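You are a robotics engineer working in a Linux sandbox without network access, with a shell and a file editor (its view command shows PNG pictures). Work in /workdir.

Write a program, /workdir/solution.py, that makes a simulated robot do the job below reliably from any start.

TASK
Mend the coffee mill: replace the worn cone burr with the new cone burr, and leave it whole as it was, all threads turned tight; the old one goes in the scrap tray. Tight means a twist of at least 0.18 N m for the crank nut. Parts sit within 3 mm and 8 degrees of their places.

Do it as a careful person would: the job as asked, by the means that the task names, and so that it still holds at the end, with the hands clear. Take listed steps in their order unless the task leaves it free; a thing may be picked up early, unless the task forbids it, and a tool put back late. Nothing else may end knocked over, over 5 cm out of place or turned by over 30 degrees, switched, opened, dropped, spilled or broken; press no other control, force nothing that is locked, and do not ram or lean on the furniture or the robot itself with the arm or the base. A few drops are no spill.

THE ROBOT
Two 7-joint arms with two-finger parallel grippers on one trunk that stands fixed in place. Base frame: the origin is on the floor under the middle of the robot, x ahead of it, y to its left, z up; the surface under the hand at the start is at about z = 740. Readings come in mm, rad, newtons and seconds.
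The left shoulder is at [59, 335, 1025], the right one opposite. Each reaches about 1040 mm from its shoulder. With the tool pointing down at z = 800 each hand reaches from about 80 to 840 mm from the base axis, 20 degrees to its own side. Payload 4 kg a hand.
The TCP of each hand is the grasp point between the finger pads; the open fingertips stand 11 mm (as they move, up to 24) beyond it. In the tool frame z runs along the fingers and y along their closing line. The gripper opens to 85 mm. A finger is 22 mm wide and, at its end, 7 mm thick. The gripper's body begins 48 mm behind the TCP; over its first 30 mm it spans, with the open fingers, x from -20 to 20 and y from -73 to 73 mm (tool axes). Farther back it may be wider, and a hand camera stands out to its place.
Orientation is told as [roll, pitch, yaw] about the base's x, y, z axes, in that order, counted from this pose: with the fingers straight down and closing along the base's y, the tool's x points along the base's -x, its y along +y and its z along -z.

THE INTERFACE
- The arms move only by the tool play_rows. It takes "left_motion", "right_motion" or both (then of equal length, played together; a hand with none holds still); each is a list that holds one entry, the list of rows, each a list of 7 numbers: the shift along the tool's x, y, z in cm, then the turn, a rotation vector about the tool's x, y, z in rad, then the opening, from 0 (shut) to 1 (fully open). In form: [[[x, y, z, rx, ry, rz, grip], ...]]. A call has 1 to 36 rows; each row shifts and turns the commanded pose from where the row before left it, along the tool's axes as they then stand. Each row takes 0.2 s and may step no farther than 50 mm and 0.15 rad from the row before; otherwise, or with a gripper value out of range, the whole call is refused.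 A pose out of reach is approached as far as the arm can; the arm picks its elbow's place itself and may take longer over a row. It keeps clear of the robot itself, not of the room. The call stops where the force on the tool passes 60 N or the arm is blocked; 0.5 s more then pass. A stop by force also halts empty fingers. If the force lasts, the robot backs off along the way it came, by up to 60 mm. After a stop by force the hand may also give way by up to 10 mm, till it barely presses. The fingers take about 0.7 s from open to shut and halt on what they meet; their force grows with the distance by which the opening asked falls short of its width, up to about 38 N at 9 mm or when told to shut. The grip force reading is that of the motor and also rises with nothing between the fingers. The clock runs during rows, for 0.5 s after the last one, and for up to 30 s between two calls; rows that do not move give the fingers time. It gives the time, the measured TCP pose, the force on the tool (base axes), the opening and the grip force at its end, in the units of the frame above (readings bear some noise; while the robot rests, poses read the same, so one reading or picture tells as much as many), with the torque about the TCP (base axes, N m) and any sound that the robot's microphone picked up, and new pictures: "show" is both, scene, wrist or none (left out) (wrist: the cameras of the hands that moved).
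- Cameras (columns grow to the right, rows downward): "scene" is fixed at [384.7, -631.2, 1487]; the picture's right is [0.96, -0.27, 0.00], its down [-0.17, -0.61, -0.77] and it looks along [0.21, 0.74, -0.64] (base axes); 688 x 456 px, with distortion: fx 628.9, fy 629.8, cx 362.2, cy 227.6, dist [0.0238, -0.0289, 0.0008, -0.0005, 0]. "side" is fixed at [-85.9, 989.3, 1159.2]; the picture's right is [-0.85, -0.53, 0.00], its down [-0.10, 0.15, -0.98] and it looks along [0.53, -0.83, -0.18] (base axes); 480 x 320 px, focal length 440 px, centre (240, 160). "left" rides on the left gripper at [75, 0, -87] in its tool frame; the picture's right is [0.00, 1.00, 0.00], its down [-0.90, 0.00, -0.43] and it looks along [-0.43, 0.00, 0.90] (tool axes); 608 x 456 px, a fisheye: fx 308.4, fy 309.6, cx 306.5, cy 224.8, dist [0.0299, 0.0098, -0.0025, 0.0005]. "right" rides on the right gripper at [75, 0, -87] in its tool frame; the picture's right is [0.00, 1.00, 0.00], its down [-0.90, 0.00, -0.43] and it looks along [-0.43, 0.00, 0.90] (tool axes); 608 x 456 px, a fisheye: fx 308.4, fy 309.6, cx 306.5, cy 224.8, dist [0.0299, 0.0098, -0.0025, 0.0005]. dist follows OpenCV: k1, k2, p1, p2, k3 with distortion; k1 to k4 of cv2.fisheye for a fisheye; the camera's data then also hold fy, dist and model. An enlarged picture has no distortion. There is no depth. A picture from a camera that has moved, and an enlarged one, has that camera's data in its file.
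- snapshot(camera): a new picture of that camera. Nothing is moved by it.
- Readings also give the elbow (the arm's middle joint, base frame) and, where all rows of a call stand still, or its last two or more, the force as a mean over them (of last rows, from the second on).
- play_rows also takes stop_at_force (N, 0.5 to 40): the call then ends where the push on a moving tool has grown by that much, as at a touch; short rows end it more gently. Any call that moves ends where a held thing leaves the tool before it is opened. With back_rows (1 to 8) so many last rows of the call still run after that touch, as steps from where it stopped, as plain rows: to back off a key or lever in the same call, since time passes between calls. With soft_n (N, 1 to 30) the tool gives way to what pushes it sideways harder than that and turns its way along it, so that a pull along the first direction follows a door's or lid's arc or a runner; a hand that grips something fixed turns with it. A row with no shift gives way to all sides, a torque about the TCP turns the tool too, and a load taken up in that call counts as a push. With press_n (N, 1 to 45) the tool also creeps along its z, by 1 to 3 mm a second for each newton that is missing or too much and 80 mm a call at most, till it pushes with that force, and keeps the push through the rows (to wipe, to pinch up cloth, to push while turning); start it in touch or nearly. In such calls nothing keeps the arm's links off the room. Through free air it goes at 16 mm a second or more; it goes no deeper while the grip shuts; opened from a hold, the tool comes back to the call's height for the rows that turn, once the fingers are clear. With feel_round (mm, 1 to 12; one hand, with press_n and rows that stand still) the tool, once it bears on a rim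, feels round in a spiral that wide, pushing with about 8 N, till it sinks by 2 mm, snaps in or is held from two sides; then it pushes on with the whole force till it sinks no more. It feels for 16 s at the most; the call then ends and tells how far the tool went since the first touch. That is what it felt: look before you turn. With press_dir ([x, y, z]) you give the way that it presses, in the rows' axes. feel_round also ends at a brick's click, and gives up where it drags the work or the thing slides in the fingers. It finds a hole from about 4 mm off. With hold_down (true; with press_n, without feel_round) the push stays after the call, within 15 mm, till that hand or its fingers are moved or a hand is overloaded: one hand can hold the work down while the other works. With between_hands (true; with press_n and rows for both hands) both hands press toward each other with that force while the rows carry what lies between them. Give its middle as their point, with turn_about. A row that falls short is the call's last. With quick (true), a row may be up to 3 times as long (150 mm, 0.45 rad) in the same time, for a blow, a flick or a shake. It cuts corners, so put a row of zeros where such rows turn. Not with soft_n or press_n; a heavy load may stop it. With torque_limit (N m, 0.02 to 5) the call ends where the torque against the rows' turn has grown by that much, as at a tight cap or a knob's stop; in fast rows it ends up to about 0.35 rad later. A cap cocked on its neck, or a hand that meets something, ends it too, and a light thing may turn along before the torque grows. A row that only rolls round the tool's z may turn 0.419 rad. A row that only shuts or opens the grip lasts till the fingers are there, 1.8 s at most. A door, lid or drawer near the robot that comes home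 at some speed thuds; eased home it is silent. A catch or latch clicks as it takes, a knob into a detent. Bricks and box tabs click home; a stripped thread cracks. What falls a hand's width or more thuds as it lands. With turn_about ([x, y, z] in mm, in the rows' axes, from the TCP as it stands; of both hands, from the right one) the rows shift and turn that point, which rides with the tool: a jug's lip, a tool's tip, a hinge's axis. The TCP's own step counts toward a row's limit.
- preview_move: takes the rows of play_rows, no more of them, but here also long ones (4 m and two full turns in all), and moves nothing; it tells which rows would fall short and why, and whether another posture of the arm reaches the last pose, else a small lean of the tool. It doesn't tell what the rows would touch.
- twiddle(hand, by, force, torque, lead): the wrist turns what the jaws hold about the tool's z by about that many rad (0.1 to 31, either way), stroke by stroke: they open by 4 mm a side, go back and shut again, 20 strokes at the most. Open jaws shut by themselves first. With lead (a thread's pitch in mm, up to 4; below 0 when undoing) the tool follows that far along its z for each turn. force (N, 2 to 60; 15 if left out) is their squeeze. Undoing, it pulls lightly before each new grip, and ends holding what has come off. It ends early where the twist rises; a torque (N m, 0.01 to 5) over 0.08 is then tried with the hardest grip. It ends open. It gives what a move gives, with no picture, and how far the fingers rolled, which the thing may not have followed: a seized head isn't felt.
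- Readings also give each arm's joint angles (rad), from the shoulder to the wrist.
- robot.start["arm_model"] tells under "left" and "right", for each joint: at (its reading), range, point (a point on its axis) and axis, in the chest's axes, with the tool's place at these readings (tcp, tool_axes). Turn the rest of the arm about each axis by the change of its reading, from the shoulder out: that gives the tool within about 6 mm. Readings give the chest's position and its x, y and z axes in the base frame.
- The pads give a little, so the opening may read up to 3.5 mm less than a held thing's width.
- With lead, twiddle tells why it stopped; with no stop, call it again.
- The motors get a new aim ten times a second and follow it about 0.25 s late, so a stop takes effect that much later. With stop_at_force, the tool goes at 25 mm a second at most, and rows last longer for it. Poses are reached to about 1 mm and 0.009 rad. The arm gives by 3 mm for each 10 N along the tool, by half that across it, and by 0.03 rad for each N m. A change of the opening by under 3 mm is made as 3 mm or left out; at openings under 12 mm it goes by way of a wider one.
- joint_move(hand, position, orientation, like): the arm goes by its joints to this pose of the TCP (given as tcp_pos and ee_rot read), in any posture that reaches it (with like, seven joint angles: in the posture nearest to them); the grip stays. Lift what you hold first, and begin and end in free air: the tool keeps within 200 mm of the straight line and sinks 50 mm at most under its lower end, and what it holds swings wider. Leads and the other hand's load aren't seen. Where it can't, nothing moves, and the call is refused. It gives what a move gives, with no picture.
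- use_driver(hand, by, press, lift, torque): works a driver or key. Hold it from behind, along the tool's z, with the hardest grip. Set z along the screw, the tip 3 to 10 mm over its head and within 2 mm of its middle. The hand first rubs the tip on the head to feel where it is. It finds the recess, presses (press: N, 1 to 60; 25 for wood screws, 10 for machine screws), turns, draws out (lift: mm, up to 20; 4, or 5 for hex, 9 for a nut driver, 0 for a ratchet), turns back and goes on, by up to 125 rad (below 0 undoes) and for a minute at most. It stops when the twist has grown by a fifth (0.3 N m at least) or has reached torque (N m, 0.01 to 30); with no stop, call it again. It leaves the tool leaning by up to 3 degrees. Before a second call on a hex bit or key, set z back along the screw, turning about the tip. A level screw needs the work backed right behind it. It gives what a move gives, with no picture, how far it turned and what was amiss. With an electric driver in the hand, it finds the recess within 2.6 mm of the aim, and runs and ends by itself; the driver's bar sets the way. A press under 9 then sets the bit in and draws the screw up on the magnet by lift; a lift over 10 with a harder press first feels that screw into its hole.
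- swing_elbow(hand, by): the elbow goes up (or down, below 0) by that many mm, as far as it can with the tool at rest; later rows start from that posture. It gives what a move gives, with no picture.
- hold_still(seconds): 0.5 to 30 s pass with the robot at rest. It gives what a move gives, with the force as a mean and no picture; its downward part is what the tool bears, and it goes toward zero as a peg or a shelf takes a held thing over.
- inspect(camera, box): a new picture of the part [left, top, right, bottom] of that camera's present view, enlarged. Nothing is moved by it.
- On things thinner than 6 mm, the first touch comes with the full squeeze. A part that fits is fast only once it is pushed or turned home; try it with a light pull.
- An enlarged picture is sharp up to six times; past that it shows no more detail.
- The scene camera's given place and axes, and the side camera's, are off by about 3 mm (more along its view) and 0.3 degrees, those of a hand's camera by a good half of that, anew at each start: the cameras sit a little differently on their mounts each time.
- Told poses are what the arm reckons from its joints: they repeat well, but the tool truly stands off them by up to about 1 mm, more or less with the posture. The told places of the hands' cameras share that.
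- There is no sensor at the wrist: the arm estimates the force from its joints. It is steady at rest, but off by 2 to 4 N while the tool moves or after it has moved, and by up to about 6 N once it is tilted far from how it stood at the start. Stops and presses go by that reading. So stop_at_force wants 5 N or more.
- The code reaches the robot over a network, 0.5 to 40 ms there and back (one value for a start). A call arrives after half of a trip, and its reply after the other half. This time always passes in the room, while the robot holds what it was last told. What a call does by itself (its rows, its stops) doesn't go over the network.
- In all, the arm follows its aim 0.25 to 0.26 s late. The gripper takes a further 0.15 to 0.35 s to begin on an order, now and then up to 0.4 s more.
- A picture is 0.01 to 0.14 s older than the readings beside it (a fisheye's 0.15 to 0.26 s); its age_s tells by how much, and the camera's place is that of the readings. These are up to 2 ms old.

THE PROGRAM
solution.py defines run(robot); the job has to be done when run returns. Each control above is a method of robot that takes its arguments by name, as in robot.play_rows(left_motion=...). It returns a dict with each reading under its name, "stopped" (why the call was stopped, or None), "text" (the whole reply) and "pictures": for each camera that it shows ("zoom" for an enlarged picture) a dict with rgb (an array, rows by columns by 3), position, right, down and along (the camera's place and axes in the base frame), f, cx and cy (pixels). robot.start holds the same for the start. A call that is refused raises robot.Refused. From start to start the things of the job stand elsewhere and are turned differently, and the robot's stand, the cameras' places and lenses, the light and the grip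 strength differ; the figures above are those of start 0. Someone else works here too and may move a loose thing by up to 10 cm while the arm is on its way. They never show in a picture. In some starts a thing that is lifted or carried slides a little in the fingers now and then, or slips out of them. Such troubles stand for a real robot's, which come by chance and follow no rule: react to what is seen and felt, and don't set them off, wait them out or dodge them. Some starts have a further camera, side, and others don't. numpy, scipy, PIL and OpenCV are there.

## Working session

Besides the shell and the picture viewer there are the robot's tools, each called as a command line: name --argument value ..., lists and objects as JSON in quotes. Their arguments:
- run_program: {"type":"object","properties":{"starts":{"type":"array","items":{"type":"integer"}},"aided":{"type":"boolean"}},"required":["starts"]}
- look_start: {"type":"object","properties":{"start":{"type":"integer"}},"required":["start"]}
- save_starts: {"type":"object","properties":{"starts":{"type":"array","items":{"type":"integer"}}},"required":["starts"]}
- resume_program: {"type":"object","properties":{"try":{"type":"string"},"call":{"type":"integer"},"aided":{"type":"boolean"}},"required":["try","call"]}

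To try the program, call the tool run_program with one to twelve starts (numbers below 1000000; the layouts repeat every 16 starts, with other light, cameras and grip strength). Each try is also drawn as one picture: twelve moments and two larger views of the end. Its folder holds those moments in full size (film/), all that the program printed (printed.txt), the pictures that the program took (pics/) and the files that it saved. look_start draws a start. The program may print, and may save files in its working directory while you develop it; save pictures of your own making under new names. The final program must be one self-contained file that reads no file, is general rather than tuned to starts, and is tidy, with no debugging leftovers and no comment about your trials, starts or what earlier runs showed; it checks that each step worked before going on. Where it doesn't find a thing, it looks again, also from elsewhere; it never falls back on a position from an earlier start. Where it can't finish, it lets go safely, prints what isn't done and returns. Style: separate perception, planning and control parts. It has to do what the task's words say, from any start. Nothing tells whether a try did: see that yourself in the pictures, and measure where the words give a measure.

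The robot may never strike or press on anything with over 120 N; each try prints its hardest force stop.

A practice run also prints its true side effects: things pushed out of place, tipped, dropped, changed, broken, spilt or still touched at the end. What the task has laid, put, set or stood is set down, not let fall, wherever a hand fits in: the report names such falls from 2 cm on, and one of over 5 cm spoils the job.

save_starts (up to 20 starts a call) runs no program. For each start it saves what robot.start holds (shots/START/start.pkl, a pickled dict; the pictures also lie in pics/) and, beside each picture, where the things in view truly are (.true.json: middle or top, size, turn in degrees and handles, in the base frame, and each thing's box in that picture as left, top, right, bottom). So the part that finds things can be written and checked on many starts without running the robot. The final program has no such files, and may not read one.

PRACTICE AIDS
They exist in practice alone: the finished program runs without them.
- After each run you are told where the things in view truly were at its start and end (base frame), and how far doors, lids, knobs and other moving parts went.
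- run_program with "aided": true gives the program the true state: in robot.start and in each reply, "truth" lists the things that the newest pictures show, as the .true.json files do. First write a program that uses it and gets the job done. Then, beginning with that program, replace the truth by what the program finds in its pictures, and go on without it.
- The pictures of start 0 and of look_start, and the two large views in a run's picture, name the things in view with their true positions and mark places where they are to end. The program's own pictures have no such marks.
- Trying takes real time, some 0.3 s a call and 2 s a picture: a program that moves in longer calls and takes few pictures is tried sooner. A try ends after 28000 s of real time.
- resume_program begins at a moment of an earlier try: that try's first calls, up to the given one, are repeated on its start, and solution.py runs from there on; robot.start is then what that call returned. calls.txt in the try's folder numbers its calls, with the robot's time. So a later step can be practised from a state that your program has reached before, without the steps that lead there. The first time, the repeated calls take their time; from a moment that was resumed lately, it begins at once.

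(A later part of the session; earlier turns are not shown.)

```bash
cd /workdir; cat src/e_planning.py src/f_control.py
```

```text
# ----------------------------------------------------------------------------------------------------------------------
# Planning: reach, holds and free places
# ----------------------------------------------------------------------------------------------------------------------

WRIST, FOREARM, UPPER_ARM = 309.5, 314.3, 420.8  # lengths of the links, from the TCP to the shoulder
ARM_SPAN = (310.0, 732.0)  # least and greatest distance from the shoulder to the wrist
WRIST_BEND = 1.83
TRUNK_CLEARANCE = 245.0
TRAVEL_HEIGHT = 235.0  # of the TCP over the bench
LEANS = (-0.6, -0.3, 0.0, 0.33, LEAN, 1.0)
AWKWARD = 500.0  # the cost from which a hold is better avoided


def fingertip(width):
    """How far beyond the TCP the fingers end at this opening."""
    return 57.15 * np.sqrt(1 - ((width / 2 - 4.6) / 57.15) ** 2) - 33.0


def lowest_corner(width, axes):
    """The lowest point of the fingers, in the tool frame."""
    return np.array([-11.0 * np.sign(round(axes[2, 0], 1)), 0.0, fingertip(width)])


@functools.cache
def hand_shape(width):
    """Points on the back and the front of a hand that is open around this width, in the tool frame."""
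    fingers = width / 2 + 8
    body = [(fingertip(width), -11, 11, fingers + 8), (0, -12, 12, fingers + 14), (-20, -16, 16, fingers + 30),
            (-45, -20, 20, 73), (-75, -38, 38, 73), (-120, -50, 50, 50), (-WRIST, -55, 55, 55)]
    camera = [(-65, 60, 90, 25), (-110, 60, 100, 25)]
    slices = [between for run in (body, camera) for first, last in zip(run, run[1:])
              for between in np.linspace(first, last, min(2 + int(first[0] - last[0]) // 15, 7))]
    return np.array([(x, y, z) for z, back, front, half in slices for x in (back, front)
                     for y in np.linspace(-half, half, 9)])


def overreach(shoulder, tcp, attitude):
    """By how many mm the wrist would be too far out, too near to the shoulder or the trunk, or bent too far back."""
    fingers = attitude.axes[:, 2]
    wrist = tcp - WRIST * fingers
    span = np.linalg.norm(wrist - shoulder, axis=-1)
    leeway = np.arccos(np.clip((span ** 2 + FOREARM ** 2 - UPPER_ARM ** 2) / (2 * span * FOREARM), -1, 1))
    bend = np.arccos((wrist - shoulder) @ fingers / span) - leeway
    excesses = (ARM_SPAN[0] - span, span - ARM_SPAN[1], TRUNK_CLEARANCE - np.hypot(wrist[..., 0], wrist[..., 1]),
                (bend - WRIST_BEND) * WRIST)
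    return np.maximum(excesses, 0).sum(0)


def upright_ceiling(shoulder, point):
    """The highest place over point for the TCP with the tool straight down."""
    return shoulder[2] - WRIST + np.sqrt(max(ARM_SPAN[1] ** 2 - level_distance(shoulder, point) ** 2, 0.0))


def look_down(shoulder, camera, point):
    """The TCP and the attitude, within reach if possible, that put the hand's camera at point."""
    outward = azimuth_of(point - shoulder)
    attitudes = [Attitude(outward + askew, lean) for askew in np.arange(-1.5, 1.51, 0.25) for lean in (0.0, 0.33, LEAN)]
    best = min(attitudes, key=lambda attitude: overreach(shoulder, point - attitude.axes @ camera, attitude)
               + abs(attitude.heading - outward) + abs(attitude.lean - 0.33))
    return point - best.axes @ camera, best


@dataclass
class Hold:
    """How a part sits in the hand: its foot in the tool frame, the lean at which it is upright, its yaw to the hand."""
    part: Part
    width: float
    offset: np.ndarray
    lean: float
    twist: float

    @classmethod
    def planned(cls, part, pose, heading, lean=None, tilt=0.0):
        """The hold that comes of gripping the part at pose with a hand of this heading."""
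        grip, lean = part.grips[tilt], part.lean if lean is None else lean
        axes = turn(pose.tilt) @ Attitude(heading, lean).axes
        tip = pose.axes @ grip.point - UP * grip.depth
        return cls(part, grip.width, lowest_corner(grip.width, axes) - axes.T @ tip, lean, pose.yaw - heading)

    def tool(self, pose):
        """The TCP and the attitude that bring the part to pose."""
        heading = pose.yaw - self.twist
        axes = turn(pose.tilt) @ Attitude(heading, self.lean).axes
        return pose.foot - axes @ self.offset, Attitude.of(axes, heading)


def ways_to_take(part, pose, outward):
    """The holds on a resting part with which it can be turned about its own x, each with the pose it is meant for."""
    tilt = pose.rest_tilt
    yaws = np.arange(0, np.pi, 0.2) if part.is_round(tilt) else [pose.yaw]
    for yaw, side, lean in itertools.product(yaws, (1, -1), LEANS):
        if lean * side * np.sin(tilt) < 0.01:
            meant = Resting(part, pose.spot, yaw, tilt)
            heading = outward + wrap(yaw - side * np.pi / 2 - outward)
            yield Hold.planned(part, meant, heading, lean + side * tilt, tilt), meant


def righted(tilt):
    """The tilt that is left when the hand has swung a part toward upright."""
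    return np.sign(tilt) * max(abs(tilt) - (LEANS[-1] - LEANS[0]), 0.0)


def can_right(hold, tilt):
    """Whether the hand can lean as far as it takes to right a part with this hold."""
    return LEANS[0] - 0.01 < hold.lean - np.sin(hold.twist) * righted(tilt) < LEANS[-1] + 0.01


class BenchMap:
    """How high things stand on the bench; whatever is neither bare bench nor known counts as tall."""

    CELL, CELLS, TALL = 4.0, 130, 130.0

    def __init__(self, view, level, obstacles, harmless):
        self.centre = np.array([450.0, 0.0, level])
        plan = (self.centre, self.CELLS, self.CELL)
        self.grid, bare = level_grid(*plan), bare_bench(view, *plan)
        known = cv2.dilate(draw(view, [obstacles + harmless], *plan), np.ones((3, 3))) > 0
        tops = np.float32(~bare & ~known) * self.TALL
        for piece in sorted(obstacles, key=lambda piece: piece[:, 2].max()):
            cv2.fillConvexPoly(tops, cv2.convexHull(self.cells(piece)), piece[:, 2].max() - level + 2)
        self.tops = cv2.dilate(tops, np.ones((3, 3)))
        self.room = cv2.distanceTransform(np.uint8(bare & (tops == 0)), cv2.DIST_L2, 5) * self.CELL

    def cells(self, points):
        cells = np.round((points - self.centre)[..., :2] / self.CELL).astype(np.int32) + self.CELLS
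        return np.clip(cells, 0, 2 * self.CELLS)

    def look_up(self, layer, points):
        cells = self.cells(points)
        return layer[cells[..., 1], cells[..., 0]]

    def awkwardness(self, shoulder, hold, pose):
        """The cost of having the hand on a part at pose: things in its way, reach, wrist twist."""
        tcp, attitude = hold.tool(pose)
        shape = tcp[..., None, :] + hand_shape(hold.width) @ attitude.axes.T
        overlap = np.maximum(self.look_up(self.tops, shape) + self.centre[2] - shape[..., 2], 0)
        raised = tcp + UP * (self.centre[2] + TRAVEL_HEIGHT - tcp[..., 2:])
        strain = overreach(shoulder, tcp - UP * 15, attitude) + overreach(shoulder, raised, attitude)
        outward = np.arctan2(tcp[..., 1] - shoulder[1], tcp[..., 0] - shoulder[0])
        return (25 * np.minimum(overlap.max(-1), 25) + 0.5 * overlap.sum(-1) + 200 * strain
                + 120 * wrap(attitude.heading - outward) ** 2)

    def parking(self, shoulder, holds, start, tilt=0.0):
        """A free place near start where a part can be set down with the first of holds and taken with the others."""
        part, choices = holds[0].part, []
        spots = self.grid[::3, ::3].reshape(-1, 3)
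        spots = spots[self.look_up(self.room, spots) > part.radius + 12]
        if not len(spots):
            raise Setback(f"there is no free place for the {part.name}")
        ways = start + (spots - start)[:, None] * np.linspace(0, 1, 16)[:, None]
        lengths = np.linalg.norm((spots - start)[:, :2], axis=-1)
        costs = (10 * np.maximum(part.radius + 40 - self.look_up(self.room, spots), 0)
                 + lengths * (0.5 + (self.look_up(self.tops, ways) > 0).mean(1)))
        for heading in np.arange(-2.4, 2.41, 0.2):
            poses = Resting(part, spots, heading + holds[0].twist, tilt)
            total = costs + sum(self.awkwardness(shoulder, hold, poses) for hold in holds) / len(holds)
            choices.append((total.min(), Resting(part, spots[total.argmin()], poses.yaw, tilt)))
        note("parking", part.name, min(choices, key=lambda choice: choice[0])[1].spot, tilt, min(c[0] for c in choices))
        return min(choices, key=lambda choice: choice[0])[1]


# ----------------------------------------------------------------------------------------------------------------------
# Control: the arms and their cameras
# ----------------------------------------------------------------------------------------------------------------------

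FULL_OPENING = 85.0


class Hand:
    """One arm, moved by the place of its TCP and its attitude."""

    PLAIN_POSTURE = [0.35, 0.45, 0.0, 1.3, 0.0, 1.4, -0.35]

    def __init__(self, robot, side):
        self.robot, self.side, self.reply = robot, side, robot.start
        self.shoulder = np.add(robot.start["chest position"], robot.start["arm_model"][side]["point"][1])
        self.opening = FULL_OPENING
        self.load = 0.0  # width of what the fingers hold
        self.adopt_upright()

    def read(self, key):
        return self.reply[f"{self.side}_{key}"]

    @property
    def tcp(self):
        return np.array(self.read("tcp_pos"), float)

    @property
    def axes(self):
        return Rotation.from_euler("xyz", self.read("ee_rot")).as_matrix() @ np.diag([-1.0, 1.0, -1.0])

    def outward(self, point):
        """The heading from the shoulder to point."""
        return azimuth_of(point - self.shoulder)

    def adopt(self):
        """Takes the measured pose as the commanded one, after the robot has changed that by itself."""
        self.aim, self.aim_axes = self.tcp, self.axes
        measured = Attitude.of(self.axes, self.attitude.heading)
        if np.abs(np.subtract(measured, self.attitude)).max() > 0.03:
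            self.attitude = measured

    def adopt_upright(self):
        """As adopt, reading from the last joint how far round the upright hand is wound."""
        wound = self.read("joint angles")[6] * (-1 if self.side == "left" else 1)
        self.attitude = Attitude.of(self.axes, self.outward(self.tcp) + wound)
        self.adopt()

    def unfold(self):
        """Brings an arm whose shoulder or forearm is wound far round into the plain posture."""
        if np.abs(self.read("joint angles"))[[0, 4]].max() > 1.5:
            self.travel(self.aim + UP * 60, self.attitude, np.linspace(0.2, 1, 5))
            place = [480.0, float(np.sign(self.shoulder[1]) * 180), 1080.0]
            with contextlib.suppress(self.robot.Refused):
                self.reply = self.robot.joint_move(hand=self.side, position=place, orientation=[0.0, 0.0, np.pi],
                                                   like=self.PLAIN_POSTURE)
                self.adopt_upright()
            note("unfolded", self.read("joint angles"), list(self.attitude))

    def play(self, rows, **options):
        """Plays rows and watches that the load stays in the fingers."""
        self.reply = self.robot.play_rows(**{f"{self.side}_motion": [rows]}, **options)
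        if "left the tool" in (self.reply["stopped"] or "") or self.read("opening") < self.load - 8:
            self.load = 0.0
            self.adopt()
            raise Setback("a part slipped out of the fingers")

    def still_rows(self, count):
        return [[0.0] * 6 + [self.opening / FULL_OPENING]] * count

    def travel(self, tcp, attitude, shares, **options):
        """Plays the straight way to a pose; tells whether the pose was reached."""
        start, first, place, axes = self.aim, np.array(self.attitude), self.aim, self.aim_axes
        for batch in np.array_split(shares, 1 + len(shares) // 34):
            rows = []
            for share in batch:
                self.attitude = Attitude(*(first + (attitude - first) * share))
                next_place, next_axes = start + (tcp - start) * share, self.attitude.axes
                shift, rotation = axes.T @ (next_place - place), Rotation.from_matrix(axes.T @ next_axes).as_rotvec()
                rows.append([*map(float, shift / 10), *map(float, rotation), self.opening / FULL_OPENING])
                place, axes = next_place, next_axes
            self.play(rows + self.still_rows(2), **options)
            if self.reply["stopped"] or "out of reach" in self.reply["text"]:
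                if "as much as was asked" not in (self.reply["stopped"] or ""): note("short", tcp, self.tcp - tcp, extra(self.reply)[:150], self.read("joint angles"))
                self.adopt()
                return not self.reply["stopped"] and np.linalg.norm(self.tcp - tcp) < 3
        return self.settle(tcp, axes, guarded="stop_at_force" in options)

    def settle(self, tcp, axes, guarded):
        """Corrects the commanded pose by what was measured; tells whether the tool is at tcp.

        A tool that may bear on something is not pushed further down."""
        error = self.tcp - tcp
        if np.linalg.norm(error) > 3:
            note("blocked", tcp, error, extra(self.reply)[:150], self.read("wrist_force"))
            may_bear = guarded or np.linalg.norm(self.read("wrist_force")) > 8
            self.aim = tcp + (0.6 * np.clip(at_height(error, 0.0), -3, 3) if may_bear else error)
            self.aim_axes = axes
            return False
        self.aim = tcp + 0.6 * error
        self.aim_axes = turn(0.6 * Rotation.from_matrix(self.axes @ axes.T).as_rotvec()) @ axes
        return True

    def move(self, tcp, attitude=None, opening=None):
        """A free move that starts and ends gently and leaves the hand at rest."""
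        attitude = attitude or self.attitude
        self.opening = self.opening if opening is None else min(opening, FULL_OPENING)
        for _ in range(2):
            turning = np.linalg.norm(np.subtract(attitude, self.attitude))
            count = int(np.ceil(max(2, np.linalg.norm(tcp - self.aim) / 26, turning / 0.08)))
            if self.travel(tcp, attitude, (1 - np.cos(np.pi * np.arange(1, count + 1) / count)) / 2):
                return
            if self.reply["stopped"]:
                raise Setback(f"a move was stopped: {self.reply['stopped']}")
        raise Setback("a pose was not reached")

    def feel(self, tcp, force=7.0, step=5.0):
        """A slow straight move that ends at a touch; tells whether it went all the way."""
        count = int(np.ceil(max(1, np.linalg.norm(tcp - self.aim) / step)))
        return self.travel(tcp, self.attitude, np.arange(1, count + 1) / count, stop_at_force=force)

    def feel_round(self):
        """Pushes down lightly and circles until the held thing sinks in."""
        self.play(self.still_rows(3), press_n=8, feel_round=3, press_dir=[*map(float, self.axes.T @ -UP)])
        note("text", "feel_round", extra(self.reply)[:150])
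        self.adopt()

    def grip(self, opening):
        self.opening, self.load = min(opening, FULL_OPENING), 0.0
        self.play(self.still_rows(1))

    def twiddle(self, **options):
        """Turns what is between the fingers; gives how far they rolled and why they stopped."""
        self.reply = self.robot.twiddle(hand=self.side, **options)
        self.adopt_upright()
        self.load = 0.0
        self.opening = 0.0 if self.read("gripper_force") > 10 else min(self.read("opening"), FULL_OPENING)
        note("twiddle", self.tcp, self.read("opening"), extra(self.reply))
        return self.reply["fingers rolled"], self.reply["stopped"] or ""


class Eye:
    """The camera on a hand."""

    def __init__(self, hand):
        self.hand, self.lens = hand, None

    def calibrate(self):
        """Finds where the camera sits on the hand from how the fully open pads appear."""
        picture = self.hand.robot.snapshot(camera=self.hand.side)["pictures"][self.hand.side]
        self.lens = View(picture).in_frame(self.hand.tcp, self.hand.axes)
        shifts = [Pose(shift) for shift in itertools.product(np.arange(-7.0, 7.1), repeat=3)]
        pads = search_poses(self.lens, OPEN_PADS, shifts, 0.6)
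        pads = fit_outline(self.lens, OPEN_PADS, pads, "xyz", (0.5, 0.4, 0.3))
        note("calibrate", pads.foot, pads.quality)
        if pads.quality > 0.7:
            self.lens.origin = self.lens.origin - pads.foot
        return pads.quality > 0.7

    def placed(self, picture):
        """The picture as a view from the camera's calibrated place."""
        view = View(picture)
        view.origin = self.hand.tcp + self.hand.axes @ self.lens.origin
        return view

    def overview(self):
        return self.placed(self.hand.robot.snapshot(camera=self.hand.side)["pictures"][self.hand.side])

    def close_up(self, point, radius):
        """An enlarged view of what is within radius of point."""
        local = self.hand.axes.T @ (point - self.hand.tcp)
        size = np.array(self.lens.rgb.shape[1::-1])
        half = np.clip(radius / self.lens.pixel_size(local), 50, size.min() / 2 - 1)
        middle = np.clip(self.lens.project(local), half, size - half)
        box = [int(value) for value in (*(middle - half), *(middle + half))]
        return self.placed(self.hand.robot.inspect(camera=self.hand.side, box=box)["pictures"]["zoom"])

    def locate(self, part, expected, reach, any_height=False, any_turn=False, check_colour=False):
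        """The pose of an upright part within reach of the expected one, or None."""
        radius = np.abs(part.outline.points[:, 0]).max()
        view = self.close_up(expected.foot + UP * part.face, max(radius + 7, 22) + reach)
        pose = measure_part(view, part, expected, reach, any_height)
        if pose.quality < part.match or check_colour and not has_colour_of(view, part, pose):
            return None
        if part is RING and is_ring_upturned(view, pose.foot):
            return None
        if part.bar:
            view = self.close_up(pose.foot + UP * part.face, 70)
            pose = measure_turn(view, part, pose, None if any_turn else expected.yaw)
        return pose

    def recognise(self, part, spot, reach, others, **hints):
        """The likeliest resting pose of a part within reach of spot."""
        view = self.close_up(spot + UP * 12, 1.5 * part.radius + reach)
        pose = recognise(view, part, spot, reach, others, **hints)
        if pose.quality > 0.35:
            pose = recognise(view, part, pose.spot, 6, others, **hints)
        if part is RING and part.is_round(pose.rest_tilt):
            pose = Resting(part, pose.spot, 0.0, np.pi * is_ring_upturned(view, pose.spot), pose.quality)
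        if part is CRANK and pose.rest_tilt == 0:
            pose = turned_to_knob(view, pose)
        note("recognise", part.name, spot, pose.spot, np.degrees(pose.yaw), np.degrees(pose.rest_tilt), pose.quality, redness(view, part, pose))
        return pose
```

```bash
cd /workdir; sed -n 1,400p src/g_job.py
```

```text
# ----------------------------------------------------------------------------------------------------------------------
# The job: looking, handling and the order of the work
# ----------------------------------------------------------------------------------------------------------------------

class Scout:
    """Finds things with the camera of the working hand and keeps what is known of them."""

    VANTAGES = [(0.0, 0.0), (0.0, LEAN), (-130.0, 0.33), (130.0, 0.33)]  # the hand's place sideways, and its lean
    RECOGNISED = 0.47  # the least quality of a resting pose that is believed

    def __init__(self, robot):
        self.hands = [Hand(robot, side) for side in ("left", "right")]
        self.eyes = {}
        self.hand = self.first_hand = self.mill = self.tray = self.spare = self.bench = None
        self.level = BENCH
        self.fitted = [WORN, RING, HOPPER, CRANK, NUT]  # the parts on the shaft, from the bottom up
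        self.loose = {}  # the poses of the parts that were seen on the bench
        self.laid_axes = {}  # how the axes of parts point that were laid down but not seen since
        self.turns = {}  # the yaws that parts had on the whole mill
        self.first_views = []  # the bench from each vantage, before anything was touched

    @property
    def eye(self):
        return self.eyes[self.hand]

    def use_hand(self, hand):
        """Makes this the working hand and takes the other one out of its way."""
        if hand is self.hand:
            return
        idle = next(other for other in self.hands if other is not hand)
        if idle is self.hand:
            self.go_high(0.0, 0.0)
        idle.move(np.array([420.0, 520.0 * np.sign(idle.shoulder[1]), 1120.0]))
        self.hand = hand
        hand.unfold()
        if hand not in self.eyes:
            self.eyes[hand] = Eye(hand)
            for sideways in (0.0, -120.0, 120.0):
                self.go_high(sideways, LEAN)
                if self.eye.calibrate():
                    break

    def nearest_hand(self, point):
        return min(self.hands, key=lambda hand: level_distance(hand.shoulder, point))

    def rise(self):
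        """Takes the hand up, clear of everything on the bench."""
        hand = self.hand
        if hand.aim[2] < self.level + TRAVEL_HEIGHT - 10:
            place = at_height(hand.aim, self.level + TRAVEL_HEIGHT)
            for _ in range(10):
                if np.linalg.norm(place - WRIST * hand.axes[:, 2] - hand.shoulder) > ARM_SPAN[1] - 5:
                    place -= direction(hand.outward(place)) * 5
            hand.move(place)

    def go_high(self, sideways, lean):
        """Takes the hand to a place high over the bench."""
        self.rise()
        self.hand.unfold()
        place = np.array([480.0, sideways, self.level + 320])
        self.hand.move(place, Attitude(0.0, lean), None if self.hand.load else FULL_OPENING)

    def approach(self, tcp, attitude, opening):
        """Brings the empty hand to a pose from above."""
        hand = self.hand
        if level_distance(hand.aim, tcp) > 30 or np.abs(np.subtract(attitude, hand.attitude)).max() > 0.3:
            self.rise()
            hand.move(at_height(tcp, max(tcp[2], self.level + TRAVEL_HEIGHT)), attitude, opening)
        hand.move(tcp, attitude, opening)

    def hover(self, point, height, heading, lean=LEAN, opening=FULL_OPENING):
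        """Brings the fingertips of the empty hand to this height over point."""
        attitude = Attitude(heading, lean)
        tip = attitude.axes @ lowest_corner(20.0, attitude.axes)
        self.approach(at_height(point, self.level + height) - tip, attitude, opening)

    def vantages(self, first=0):
        """Pictures of the bench from one place after another."""
        for sideways, lean in self.VANTAGES[first:]:
            self.go_high(sideways, lean)
            yield self.eye.overview()

    def seat_of(self, part):
        """The pose of a part when it is fitted."""
        return Pose(self.mill.foot + UP * part.seat, self.mill.yaw + self.turns.get(part, 0.0))

    def known_parts(self):
        """The convex pieces of all parts whose places are known."""
        places = {part: self.seat_of(part) for part in self.fitted} | self.loose
        return [piece for part, pose in places.items() for piece in part.pieces(pose)]

    def mill_pieces(self):
        return [self.mill.place(piece) for piece in MILL_SOLID]

    def is_over_tray(self, point):
        inside = (point - self.tray.foot) @ self.tray.axes
        return abs(inside[0]) < 40 and abs(inside[1]) < 32

    def map_bench(self, wanted=()):
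        """Maps all that stands on the bench but the wanted pieces."""
        obstacles = self.known_parts() + self.mill_pieces() + [self.tray.place(piece) for piece in TRAY_SOLID]
        self.bench = BenchMap(next(self.vantages()), self.level, obstacles, list(wanted))

    def mill_outline(self):
        return MILL_WITH_HOPPER if HOPPER in self.fitted else MILL_BARE

    def see_mill(self, foot):
        """Measures the mill from straight above foot; gives the picture, or None if the mill is not there."""
        if self.mill is None or level_distance(foot, self.hand.shoulder) > 850:
            self.use_hand(self.nearest_hand(foot))
        self.hover(foot, 205, self.hand.outward(foot))
        view = self.eye.close_up(at_height(foot, self.level + 100), 105)
        pose = measure_mill(view, self.mill_outline(), foot, 35)
        if pose is None:
            return None
        if self.mill is None:
            self.level = pose.foot[2]
        else:
            pose.yaw = self.mill.yaw + wrap(pose.yaw - self.mill.yaw, np.pi / 2)
        self.mill = Pose(at_height(pose.foot, self.level), pose.yaw)
        return view

    def spot_mill(self):
        """Likely places of the mill, the likeliest first."""
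        for view in self.vantages(1):
            for pose in search_level(view, self.mill_outline(), np.array([600.0, 0.0, self.level]), 240, 2.0,
                                     np.radians(np.arange(0, 90, 3)), count=3):
                if pose.quality > 0.4 and level_distance(self.nearest_hand(pose.foot).shoulder, pose.foot) < 800:
                    yield pose.foot

    def find_mill(self):
        """Measures the mill where it was or else wherever it is now; gives the picture from above."""
        for foot in itertools.chain([self.mill.foot] if self.mill else [], self.spot_mill()):
            view = self.see_mill(foot)
            if view and level_distance(foot, self.mill.foot) > 8:
                view = self.see_mill(self.mill.foot)
            if view:
                return view
        raise Setback("the mill was not found")

    def see_shaft(self):
        """Measures the mill's place finely by the tip of its shaft."""
        foot = measure_shaft(self.eye.close_up(self.mill.foot + UP * SHAFT_TOP, 22), self.mill.foot)
        if foot is None:
            raise Setback("the shaft is not where it was")
        self.mill.foot = foot

    def find_tray(self):
        for view in self.vantages():
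            pose = find_tray(view, np.array([500.0, 0.0, self.level]), 280)
            if pose:
                self.tray = pose
                return
        raise Setback("the scrap tray was not found")

    def find_spare(self):
        """Looks over the whole bench for the new burr."""
        for view in self.vantages():
            for guess in search_level(view, NEW.outline, np.array([500.0, -80.0, self.level]), 400, 1.0, count=5):
                pose = self.eye.locate(NEW, guess, 8, check_colour=True)
                if pose:
                    self.spare = self.loose[NEW] = pose
                    return
        raise Setback(f"the {NEW.name} was not found")

    def is_on_shaft(self, part):
        """Whether a part that got lost has fallen back into its place."""
        if any(other.seat >= part.seat for other in self.fitted):
            return False
        self.find_mill()
        return self.eye.locate(part, self.seat_of(part), 2, any_turn=True, check_colour=part is NUT) is not None

    def sight_on_mill(self, part):
        """The likeliest poses of a part on the mill's plate and on the rim of the topmost part."""
        self.find_mill()
        spots, top = list(self.mill.place(box((-36, 36), (-36, 36), [PLATE_TOP]))), self.fitted[-1:]
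        if top == [RING] and part in (HOPPER, NUT) or top == [HOPPER] and part is CRANK:
            spots.append(self.mill.foot + UP * (top[0].seat + max(top[0].outline.circles)[1]))
        for spot in spots:
            others = [piece for piece in self.known_parts() + self.mill_pieces() if piece[:, 2].max() > spot[2] + 2]
            pose = self.eye.recognise(part, spot, 40, others)
            pose.quality -= 0.1
            yield pose

    def sight_on_bench(self, part):
        """The likeliest poses of a part wherever the bench has changed, seen from one place after another."""
        others = self.known_parts()
        whole_mill = self.mill_pieces() + [piece for top in (HOPPER, CRANK) for piece in top.pieces(self.seat_of(top))]
        for before, view in zip(self.first_views, self.vantages()):
            changes = Changes(before, view, self.level, NEW.pieces(self.spare), others + whole_mill)
            spots = [spot + UP * TRAY_FLOOR * self.is_over_tray(spot) for spot in changes.spots(part.radius)]
            poses = [self.eye.recognise(part, spot, part.radius + 12, others) for spot in spots]
            note("cover", part.name, [changes.cover(part.pieces(pose)) for pose in poses])
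            yield [pose for pose in poses if changes.cover(part.pieces(pose)) > part.contrast]

    def look_closer(self, part, spot):
        """Recognises a part on the bench from straight above spot."""
        self.use_hand(self.nearest_hand(spot) if abs(spot[1]) > 200 else self.hand)
        tcp, attitude = look_down(self.hand.shoulder, self.eye.lens.origin, at_height(spot, self.level + 335))
        self.approach(tcp, attitude, FULL_OPENING)
        return self.eye.recognise(part, spot, 14, self.known_parts(), likely_axis=self.laid_axes.get(part, 0 * UP))

    def find_stray(self, part):
        """Looks for a part that may lie anyhow on the mill or the bench; gives its resting pose, or None."""
        self.use_hand(self.first_hand)
        on_mill, on_bench = list(self.sight_on_mill(part)), []
        for poses in self.sight_on_bench(part):
            on_bench = sorted(on_bench + poses, key=quality_of, reverse=True)
            if any(pose.quality > 0.58 for pose in on_mill + on_bench):
                break
        closer = [self.look_closer(part, pose.spot) for pose in on_bench[:1] if pose.quality > 0.4]
        best = max(on_mill + closer, key=quality_of)
        return best if best.quality > self.RECOGNISED else None

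    def survey(self):
        """Finds the mill, how its parts are turned, the tray and the new burr."""
        self.use_hand(self.hands[0])
        view = self.find_mill()
        for part in (CRANK, HOPPER):
            self.turns[part] = measure_turn(view, part, self.seat_of(part)).yaw - self.mill.yaw
        self.first_hand, self.first_views = self.hand, list(self.vantages())
        self.find_tray()
        self.find_spare()


class Fitter(Scout):
    """Takes, carries, sets down and fits the parts."""

    CRANK_SAG = 0.157  # how far the crank hangs on the shaft without its nut
    CRANK_SLACK = 0.8  # toward its knob: a hub that rubs the shaft on the knob's side wedges itself
    SNUG, TIGHT = 0.1, 0.3  # twists on the nut, in N m

    def __init__(self, robot):
        super().__init__(robot)
        self.hold = None
        self.presumed = None  # a part that is taken to have fallen onto the shaft
        self.attempts = collections.Counter()
        self.chance = np.random.default_rng(0)

    def held_pose(self):
        hand, hold = self.hand, self.hold
        heading = Attitude.of(hand.axes, hand.attitude.heading).heading
        return Pose(hand.tcp + hand.axes @ hold.offset, heading + hold.twist)

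    def cheapest(self, part, options, cost):
        """The option of least cost; the oftener the part has been tried, the more the choice is varied."""
        return min(options, key=lambda option: cost(option) + self.chance.uniform(0, 80 * self.attempts[part]))

    def close_on(self, hold, pose, slack=2.0):
        """Lowers the open hand round the part and shuts it."""
        hand, name = self.hand, hold.part.name
        tcp, attitude = hold.tool(pose)
        hand.move(at_height(tcp, hand.aim[2]), attitude, hold.width + 16)
        if not any(hand.feel(tcp, 8.0) for _ in range(3)) and hand.tcp[2] - tcp[2] > slack:
            raise Setback(f"something is in the way of the {name}")
        miss = (hand.axes.T @ (tcp - hand.tcp)) * (1, 0, 1)
        hand.grip(0.0)
        width = hand.read("opening") + 0.6
        note("grip", name, hand.read("opening"), hand.read("gripper_force"), hand.tcp - tcp)
        if abs(width - hold.width) > slack:
            hand.grip(hold.width + 16)
            raise Setback(f"the {name} is not between the fingers")
        hand.load, self.hold = width, replace(hold, offset=hold.offset + miss)
        self.laid_axes.pop(hold.part, None)

    def carry(self, foot, yaw=None):
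        """Takes the held part, upright, to foot."""
        yaw = self.hand.attitude.heading + self.hold.twist if yaw is None else yaw
        self.hand.move(*self.hold.tool(Pose(foot, yaw)))

    def lift_to(self, height, force=12.0):
        """Draws the held part straight up, stopping if it sticks."""
        hand = self.hand
        target = hand.aim + UP * max(self.level + height - self.held_pose().foot[2], 0.0)
        if not any(hand.feel(target, force) for _ in range(3)):
            raise Setback(f"the {self.hold.part.name} did not come off")

    def check_hold(self):
        """Measures how the part sits in the hand now."""
        hand, hold = self.hand, self.hold
        part, expected = hold.part, self.held_pose()
        fixed_axis = {NUT: 0, CRANK: 1}.get(part)
        pose = self.eye.locate(part, expected, 8, any_height=part is not NUT)
        if pose is None:
            raise Setback(f"the {part.name} has shifted in the fingers")
        offset = hand.axes.T @ (pose.foot - hand.tcp)
        if fixed_axis is not None:
            ray = offset + hand.axes.T @ UP * part.face - self.eye.lens.origin
            offset += ray * (hold.offset - offset)[fixed_axis] / ray[fixed_axis]
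        note("hold", part.name, turn(-UP * hand.attitude.heading) @ hand.axes @ (offset - hold.offset), np.degrees(pose.yaw - expected.yaw))
        hold.offset = offset
        hold.twist += wrap(pose.yaw - expected.yaw)

    def lower_to(self, pose, beyond=7.0):
        """Lowers the held part until it bears on something; tells how far over pose it ended."""
        hand, gap = self.hand, np.inf
        tcp, _ = self.hold.tool(pose)
        for _ in range(8):
            hand.feel(tcp - UP * beyond, 7.0, 3.5)
            before, gap = gap, hand.tcp[2] - tcp[2]
            note("lowered", self.hold.part.name, gap, hand.read("wrist_force"))
            if gap < 2.5 or before - gap < 1.5:
                break
        return gap

    def release(self):
        width, self.hold = self.hold.width, None
        self.hand.grip(width + 16)

    def set_down(self, pose):
        """Sets the held part on the bench or in the tray; it counts as loose once it is seen to stand there."""
        hand, part = self.hand, self.hold.part
        tcp, attitude = self.hold.tool(pose)
        hand.move(at_height(tcp, hand.aim[2]), attitude)
        hand.move(tcp + UP * 45)
        if self.lower_to(pose, 15) > 12:
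            raise Setback(f"something is in the way under the {part.name}")
        self.release()
        hand.move(hand.aim + UP * 45)
        if part is CRANK:
            hand.move(hand.aim - direction(attitude.heading) * 30)
        if pose.rest_tilt == 0 and (seen := self.eye.locate(part, pose, 8, any_turn=part is HOPPER)):
            self.loose[part] = seen
        else:
            self.laid_axes[part] = pose.axes[:, 2]

    def park(self, start, tilt=0.0, next_holds=()):
        """Sets the held part on a free place near start."""
        self.set_down(self.bench.parking(self.hand.shoulder, [self.hold, *next_holds], start, tilt))

    def awkwardness(self, hold, pose):
        return self.bench.awkwardness(self.hand.shoulder, hold, pose)

    def mill_hold(self, hand, part):
        """How this hand holds the part at the mill."""
        seat, heading = self.seat_of(part), hand.outward(self.mill.foot)
        if part is CRANK:
            heading += wrap(seat.yaw + np.pi / 2 - heading, np.pi)
        return Hold.planned(part, seat, heading)

    def hand_for(self, part):
        """The hand whose arm has to stretch less to hold the part at the mill."""
        def span(hand):
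            tcp, attitude = self.mill_hold(hand, part).tool(self.seat_of(part))
            return np.linalg.norm(tcp - WRIST * attitude.axes[:, 2] - hand.shoulder) - 3 * (hand is self.first_hand)

        return min(self.hands, key=span)

    def fitting_yaw(self, hold):
        """The yaw with which the held part goes onto the shaft."""
        yaw = self.hand.outward(self.mill.foot) + hold.twist
        if hold.part.period:
            yaw += wrap(self.seat_of(hold.part).yaw - yaw, hold.part.period)
        return yaw

    def bench_hold(self, part, pose):
        """The best hold on a standing part with which it can be fitted."""
        def cost(hold):
            askew = self.fitting_yaw(hold) - hold.twist - self.hand.outward(self.mill.foot)
            return self.awkwardness(hold, pose) + 60 * askew ** 2

        outward = self.hand.outward(pose.foot)
        if part is CRANK:
            headings = [outward + wrap(pose.yaw - self.mill_hold(self.hand, part).twist - outward)]
        else:
            headings = outward + np.arange(-1.5, 1.51, 0.1)
        return self.cheapest(part, [Hold.planned(part, pose, heading) for heading in headings], cost)

    def pick_from_bench(self, part):
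        """Grips a loose part after measuring its place anew from close by."""
        self.use_hand(self.hand_for(part))
        pose = self.loose.pop(part)
        self.map_bench(part.pieces(pose))
        hold = self.bench_hold(part, pose)
        note("pick", part.name, pose.yaw - hold.twist, self.awkwardness(hold, pose))
        if self.awkwardness(hold, pose) > 4 * AWKWARD:
            raise Setback(f"the {part.name} cannot be taken where it stands")
        heading = pose.yaw - hold.twist
        self.hover(pose.foot - direction(heading) * 30 * (part is CRANK), 75, heading, part.lean, hold.width + 30)
        seen = self.eye.locate(part, pose, 12, check_colour=True)
        if seen is None:
            raise Setback(f"the {part.name} is not where it was")
        seen.yaw = pose.yaw + wrap(seen.yaw - pose.yaw)
        self.close_on(Hold.planned(part, seen, seen.yaw - hold.twist), seen)

    def shift(self, part, pose):
        """Sets a stray part on a free place: nearer to upright if a hand can do that from here, else handier."""
        tilt, crank_twist = pose.rest_tilt, self.mill_hold(self.hand_for(CRANK), CRANK).twist

        def helps(hold):
            if tilt:
                return can_right(hold, tilt)
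            return hold.lean == part.lean and (part is not CRANK or np.cos(hold.twist - crank_twist) > 0)

        def cost(hand, hold, meant):
            drawbacks = (hand is not self.hand) + (not helps(hold))
            return self.bench.awkwardness(hand.shoulder, hold, meant) + AWKWARD * drawbacks
```

```bash
cd /workdir; sed -n 401,800p src/g_job.py
```

```text
        ways = [(hand, *way) for hand in self.hands for way in ways_to_take(part, pose, hand.outward(pose.spot))]
        hand, hold, pose = self.cheapest(part, ways, lambda way: cost(*way))
        tcp, attitude = hold.tool(pose)
        note("shift", part.name, hand.side, tcp, list(attitude), helps(hold), self.bench.awkwardness(hand.shoulder, hold, pose))
        self.use_hand(hand)
        self.approach(at_height(tcp, self.level + TRAVEL_HEIGHT), attitude, hold.width + 16)
        self.close_on(hold, pose, slack=7.0)
        self.lift_to(self.held_pose().foot[2] - self.level + 40)
        self.rise()
        if helps(hold):
            self.park(self.mill.foot, righted(tilt))
        else:
            helpful = [other for _, other, _ in ways if helps(other)]
            self.park(pose.spot, tilt, [max(helpful, key=lambda other: np.cos(other.twist - hold.twist))])

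    def close_on_fitted(self, hold, pose):
        """Grips the topmost part on the shaft; one that was only presumed there counts as lost if that fails."""
        try:
            self.close_on(hold, pose)
        except Setback:
            if hold.part is self.presumed:
                self.fitted.remove(hold.part)
            raise
        finally:
            self.presumed = None

    def pick_from_mill(self, part):
        """Draws the topmost part off the shaft."""
        view = self.find_mill()
        hold = self.mill_hold(self.hand, part)
        self.hover(self.mill.foot, 195, self.seat_of(part).yaw - hold.twist, opening=hold.width + 16)
        self.see_shaft()
        pose = self.seat_of(part)
        if part is CRANK:
            pose.yaw += wrap(measure_turn(view, part, pose).yaw - pose.yaw)
            pose = Pose(pose.foot + UP * 1.4, pose.yaw, np.cross(UP, direction(pose.yaw)) * self.CRANK_SAG)
        self.close_on_fitted(Hold.planned(part, pose, pose.yaw - hold.twist), pose)
        self.fitted.remove(part)
        if part is CRANK:
            self.carry(self.held_pose().foot)
        self.lift_to(SHAFT_TOP + 10)
        self.check_hold()

    def over_shaft(self, height):
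        """The upright tool's TCP over the shaft, as near to height as the arm reaches."""
        foot = self.mill.foot
        return at_height(foot, min(self.level + height, upright_ceiling(self.hand.shoulder, foot)))

    def grip_nut(self):
        """Shuts the upright hand on the nut on the shaft; gives the hold, which is not one to carry it by yet."""
        self.find_mill()
        hand, hold = self.hand, self.mill_hold(self.hand, NUT)
        _, attitude = hold.tool(self.seat_of(NUT))
        hand.move(self.over_shaft(240) - direction(attitude.heading) * 30 + UP * 30, attitude, hold.width + 16)
        hand.move(self.over_shaft(210))
        view = self.eye.close_up(self.mill.foot + UP * RIM_TOP, 60)
        rim = search_level(view, HOPPER_RIM, self.mill.foot, 8, 0.4)[0]
        rim = fit_outline(view, HOPPER_RIM, rim, "xy", (1.2, 0.8, 0.4))
        note("rim", rim.foot, rim.quality)
        if rim.quality < 0.2:
            raise Setback("the mill is not where it was")
        self.mill.foot = rim.foot
        self.close_on_fitted(hold, self.seat_of(NUT))
        hold, self.hold = self.hold, None
        return hold

    def unscrew_nut(self):
        """Undoes the nut turn by turn until it can be lifted off."""
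        hold = self.grip_nut()
        hand, seated, attitude = self.hand, self.hand.tcp, self.hand.attitude
        for turns in range(1, 16):
            if "come off" in hand.twiddle(by=-2 * np.pi, force=30, lead=-THREAD_PITCH)[1]:
                break
            place = seated + UP * min(turns * THREAD_PITCH, 8.0)
            hand.move(place, attitude, hold.width + 12)
            hand.grip(0.0)
            if hand.feel(place + UP * 6, 7.0, 1.5):
                break
            hand.move(place)
        else:
            raise Setback("the nut did not come off")
        hand.load, self.hold = hold.width, hold
        self.fitted.remove(NUT)
        hand.move(at_height(hand.aim, max(self.over_shaft(205)[2], hand.aim[2])), Attitude(hand.attitude.heading, 0.0))
        self.rise()
        self.check_hold()

    def centre_on(self, pose):
        """Comes down to pose, again if need be, until the held part is exactly there."""
        for _ in range(6):
            self.carry(pose.foot + UP * 3, pose.yaw)
            self.carry(pose.foot, pose.yaw)
            note("centre", self.hold.part.name, at_height(self.held_pose().foot - pose.foot, 0.0))
            if level_distance(self.held_pose().foot, pose.foot) < 0.45:
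                return

    def bring_over_shaft(self):
        """Carries the held part beside the shaft's tip, measures both, and centres it just over the tip."""
        hold, part = self.hold, self.hold.part
        yaw = self.fitting_yaw(hold)
        back = direction(yaw - hold.twist) * (28 if part is CRANK else 1.4 * part.radius + 12)
        high = self.level + SHAFT_TOP + (24 if part in (CRANK, NUT) else 12)
        self.carry(at_height(self.held_pose().foot, high))
        self.carry(at_height(self.mill.foot - back, high), yaw)
        self.see_shaft()
        self.check_hold()
        aside = at_height(self.chance.normal(0, 0.25 * min(self.attempts[part], 3), 2), 0.0)
        if part is CRANK:
            aside += direction(yaw) * self.CRANK_SLACK
        pose = Pose(self.mill.foot + aside + UP * (SHAFT_TOP + 3), self.fitting_yaw(hold))
        self.centre_on(pose)
        return pose

    def work_down(self, seat):
        """Lowers the held part to seat, feeling round where it catches on a rim; tells how far over it ended."""
        gap = self.lower_to(seat)
        for _ in range(2):
            if gap > 2.0:
                self.hand.feel_round()
                gap = self.lower_to(Pose(at_height(self.held_pose().foot, seat.foot[2]), seat.yaw))
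        return gap

    def lower_crank(self, seat):
        """As work_down, but by sight: a crank that catches tips in the fingers and does not stop the hand."""
        self.lower_to(seat, 0.5)
        level_hold = replace(self.hold)
        self.check_hold()
        gap, self.hold = self.held_pose().foot[2] - seat.foot[2], level_hold
        return gap

    def slide_on(self, part):
        """Lowers a part from the bench down the shaft to its seat."""
        self.pick_from_bench(part)
        seat = self.bring_over_shaft()
        seat.foot[2] = self.level + part.seat
        gap = self.lower_crank(seat) if part is CRANK else self.work_down(seat)
        if abs(gap) > 2.5:
            raise Setback(f"the {part.name} did not go down to its seat")
        self.release()
        self.fitted.append(part)
        self.hand.feel(at_height(self.hand.aim, self.level + 215))

    def wind_nut(self, torque, depth):
        """Turns the gripped nut, depth at most over its seat, till it stops at torque twice over; gives the angle."""
        hand, width = self.hand, NUT.grips[0.0].width
        attitude, start, rolled, stops = hand.attitude, hand.tcp, 0.0, 0
        while rolled < 70 and stops < 2:
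            angle, reason = hand.twiddle(by=2 * np.pi, force=15, lead=THREAD_PITCH, torque=torque)
            if hand.opening < width + 4:
                raise Setback("the nut fell off the shaft")
            rolled += max(angle, 0.5)
            stops = stops * (angle < 0.5) + 1 if "torque asked for" in reason else 0
            hand.move(start - UP * min(rolled / (2 * np.pi) * THREAD_PITCH, depth), attitude, width + 12)
        hand.move(at_height(hand.aim, self.over_shaft(205)[2]))
        return rolled

    def screw_on_nut(self):
        """Screws the nut from the bench onto the shaft until it is snug."""
        self.pick_from_bench(NUT)
        mouth = self.bring_over_shaft()
        mouth.foot[2] = self.level + SHAFT_TOP - 3
        if abs(self.work_down(mouth)) > 2.5:
            raise Setback("the nut did not find the shaft")
        self.hold = None
        rolled = self.wind_nut(self.SNUG, 7.0)
        self.fitted.append(NUT)
        if not 30 < rolled < 70:
            raise Setback("the nut did not stop at the foot of its thread")

    def turn_error(self, part):
        """How far a fitted part is turned from how it was."""
        view, seat = self.find_mill(), self.seat_of(part)
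        error = wrap(measure_turn(view, part, seat).yaw - seat.yaw, part.period)
        note("seated", part.name, np.degrees(error))
        return error

    def turn_crank(self, error):
        """Takes the fitted crank by its knob and turns it back by error."""
        hand, seat = self.hand, self.seat_of(CRANK)
        pose = Pose(seat.foot, seat.yaw + error)
        hold = Hold.planned(CRANK, pose, pose.yaw - self.mill_hold(hand, CRANK).twist)
        self.hover(self.mill.foot, 195, pose.yaw - hold.twist, opening=hold.width + 16)
        self.close_on(hold, pose)
        self.hold = None
        for yaw in np.linspace(pose.yaw, seat.yaw, 2 + int(abs(error) / 0.1))[1:]:
            if not hand.travel(*hold.tool(Pose(seat.foot, yaw)), np.linspace(0.25, 1, 4), stop_at_force=10.0):
                break
            note("F", hand.read("wrist_force"))
        hand.grip(hold.width + 16)
        hand.feel(at_height(hand.aim, self.level + 215))


class Job(Fitter):
    """The order of the work, and what to do when a step goes wrong."""

    STACK = [NEW, RING, HOPPER, CRANK, NUT]
    MOST_STEPS, MOST_ATTEMPTS = 60, 10

    def __init__(self, robot):
        super().__init__(robot)
        self.misfits = {WORN}  # parts that must not stay on the shaft as they are
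        self.missing = set()  # parts that were looked for in vain
        self.nut_tight = self.tray_checked = False
        self.crank_turns = 0

    @property
    def scrapped(self):
        return WORN in self.loose and self.is_over_tray(self.loose[WORN].place(WORN.middle))

    def take_off(self, part):
        """Takes the topmost part off the mill and sets it down."""
        self.use_hand(self.hand_for(part))
        if part is WORN:
            self.find_tray()
        self.map_bench()
        if part is NUT:
            self.unscrew_nut()
        else:
            self.pick_from_mill(part)
        self.missing.clear()
        if part is WORN:
            self.put_in_tray()
        else:
            self.park(self.mill.foot)

    def put_in_tray(self):
        spot = self.tray.foot + UP * TRAY_FLOOR
        yaws = self.hand.outward(spot) + self.hold.twist + np.arange(-1.5, 1.51, 0.1)
        poses = [Resting(WORN, spot, yaw, 0.0) for yaw in yaws]
        self.set_down(min(poses, key=lambda pose: self.awkwardness(self.hold, pose)))
        self.find_tray()

    def scrap(self, part):
        """Takes the worn burr from the bench to the tray."""
        self.find_tray()
        self.pick_from_bench(part)
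        self.rise()
        self.put_in_tray()

    def check_tray(self, part):
        """Looks whether the worn burr is still in the tray; if it is not seen there, it counts as lost."""
        self.tray_checked = True
        self.find_tray()
        spot = at_height(self.loose.pop(part).place(part.middle), self.level + TRAY_FLOOR)
        pose = self.look_closer(part, spot)
        if pose.quality > self.RECOGNISED:
            self.loose[part] = pose

    def put_on(self, part):
        """Fits a loose part and checks that it sits as it did."""
        self.misfits.add(part)
        if part is NUT:
            self.screw_on_nut()
        else:
            self.slide_on(part)
        self.missing.clear()
        if part is HOPPER and abs(self.turn_error(part)) > np.radians(5.0) and self.attempts[part] < 3:
            raise Setback("the hopper is turned from how it was")
        self.misfits.discard(part)

    def tighten(self, part):
        """Turns the crank, which the nut has dragged along, back to where it pointed; then makes the nut tight."""
        self.use_hand(self.hand_for(CRANK))
        while self.crank_turns < 3 and abs(error := self.turn_error(CRANK)) > np.radians(1.5):
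            self.crank_turns += 1
            self.turn_crank(error)
        self.use_hand(self.hand_for(part))
        self.grip_nut()
        if self.wind_nut(self.TIGHT, 0.0) >= 70:
            raise Setback("the nut did not get tight")
        self.nut_tight = True
        note("final", "crank", np.degrees(self.turn_error(CRANK)))

    def presume_fitted(self, part):
        """Counts a part that fell onto the shaft as one that has to come off again."""
        self.presumed = part
        self.fitted.append(part)
        self.misfits.add(part)

    def retrieve(self, part):
        """Finds a part whose place is not known and, if need be, stands it up or moves it to where it can be taken."""
        pose = self.find_stray(part)
        if (pose is None or level_distance(pose.spot, self.mill.foot) < 10) and self.is_on_shaft(part):
            self.presume_fitted(part)
            return
        if pose is None:
            self.missing.add(part)
            return
        if part is WORN and self.is_over_tray(pose.spot):
            self.loose[part] = pose
            return
        upright_on_bench = pose.rest_tilt == 0 and pose.spot[2] < self.level + 10
        standing = upright_on_bench and self.eye.locate(part, pose, 8, any_turn=True)
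        self.use_hand(self.hand_for(part))
        self.map_bench(part.pieces(pose))
        if standing and self.awkwardness(self.bench_hold(part, standing), standing) < AWKWARD:
            self.loose[part] = standing
        else:
            self.shift(part, pose)

    def put_aside(self):
        """Gets rid of the held part: on a free place if that works, else on whatever is under it."""
        hand, hold = self.hand, self.hold
        tilt = np.sin(hold.twist) * round(hold.lean - hand.attitude.lean, 1)
        for again in range(3):
            try:
                self.lift_to(SHAFT_TOP + 10)
                if again:
                    self.map_bench()
                return self.park(self.mill.foot, tilt)
            except Setback:
                if not hand.load:
                    return
        hand.feel(at_height(hand.aim, self.level))

    def recover(self):
        """Leaves the hand empty, open and up, whatever it was doing."""
        hand = self.hand
        if hand.load and self.hold:
            self.put_aside()
        if self.hold and level_distance(self.held_pose().foot, self.mill.foot) < 8:
            self.presume_fitted(self.hold.part)
        hand.grip(max(hand.opening, self.hold.width + 16 if self.hold else 42.0))
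        self.hold = None
        if hand.aim[2] < self.level + 200:
            hand.feel(at_height(hand.aim, self.level + 200), 12.0)
        hand.unfold()
        self.rise()

    def next_step(self):
        """The step that is due, and its part; no step when no more can be done."""
        for part in (WORN, *self.STACK):
            if part not in (*self.fitted, *self.loose, *self.missing):
                return self.retrieve, part
        needed = self.STACK[len(self.fitted):][:1]
        if self.missing.intersection(needed) and HOPPER in self.fitted and self.attempts[HOPPER] < 3:
            self.misfits.add(HOPPER)  # it may hide the missing part
            self.attempts[HOPPER] = 3
        if self.misfits.intersection(self.fitted):
            return self.take_off, self.fitted[-1]
        if WORN in self.loose and not self.scrapped:
            return self.scrap, WORN
        if needed and needed[0] in self.loose:
            return self.put_on, needed[0]
        if NUT in self.fitted and not self.nut_tight:
            return self.tighten, NUT
        if self.scrapped and not self.tray_checked:
            return self.check_tray, WORN
        return None, None

    def mend(self):
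        """Takes one step after another; after a setback it frees the hand and goes on from how things stand."""
        self.survey()
        upset = False
        for _ in range(self.MOST_STEPS):
            try:
                if upset:
                    self.recover()
                    self.find_mill()
                    upset = False
                step, part = self.next_step()
                if step is None:
                    return
                note("STEP", part.name, step.__name__)
                step(part)
            except Setback as setback:
                note("setback", part.name, str(setback))
                print(f"Setback with the {part.name}: {setback}.")
                upset = True
                self.attempts[part] += 1
                if self.attempts[part] > self.MOST_ATTEMPTS:
                    raise

    def left_undone(self):
        wrong = [f"the {part.name} is not fitted properly" for part in self.STACK
                 if part not in self.fitted or part in self.misfits]
        if NUT in self.fitted and not self.nut_tight:
            wrong.append(f"the {NUT.name} is not tight")
        if not self.scrapped:
            wrong.append(f"the {WORN.name} is not in the scrap tray")
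        return wrong


def run(robot):
    job = Job(robot)
    try:
        job.mend()
    except Exception as trouble:  # whatever it is, the hand still has to let go and withdraw
        print(f"Gave up: {trouble}.")
    try:
        job.recover()
        job.go_high(0.0, 0.0)
    except (Setback, robot.Refused) as trouble:
        print(f"Could not withdraw the hand: {trouble}.")
    undone = job.left_undone()
    print("Not done: " + "; ".join(undone) + "." if undone else "The mill is mended.")
```

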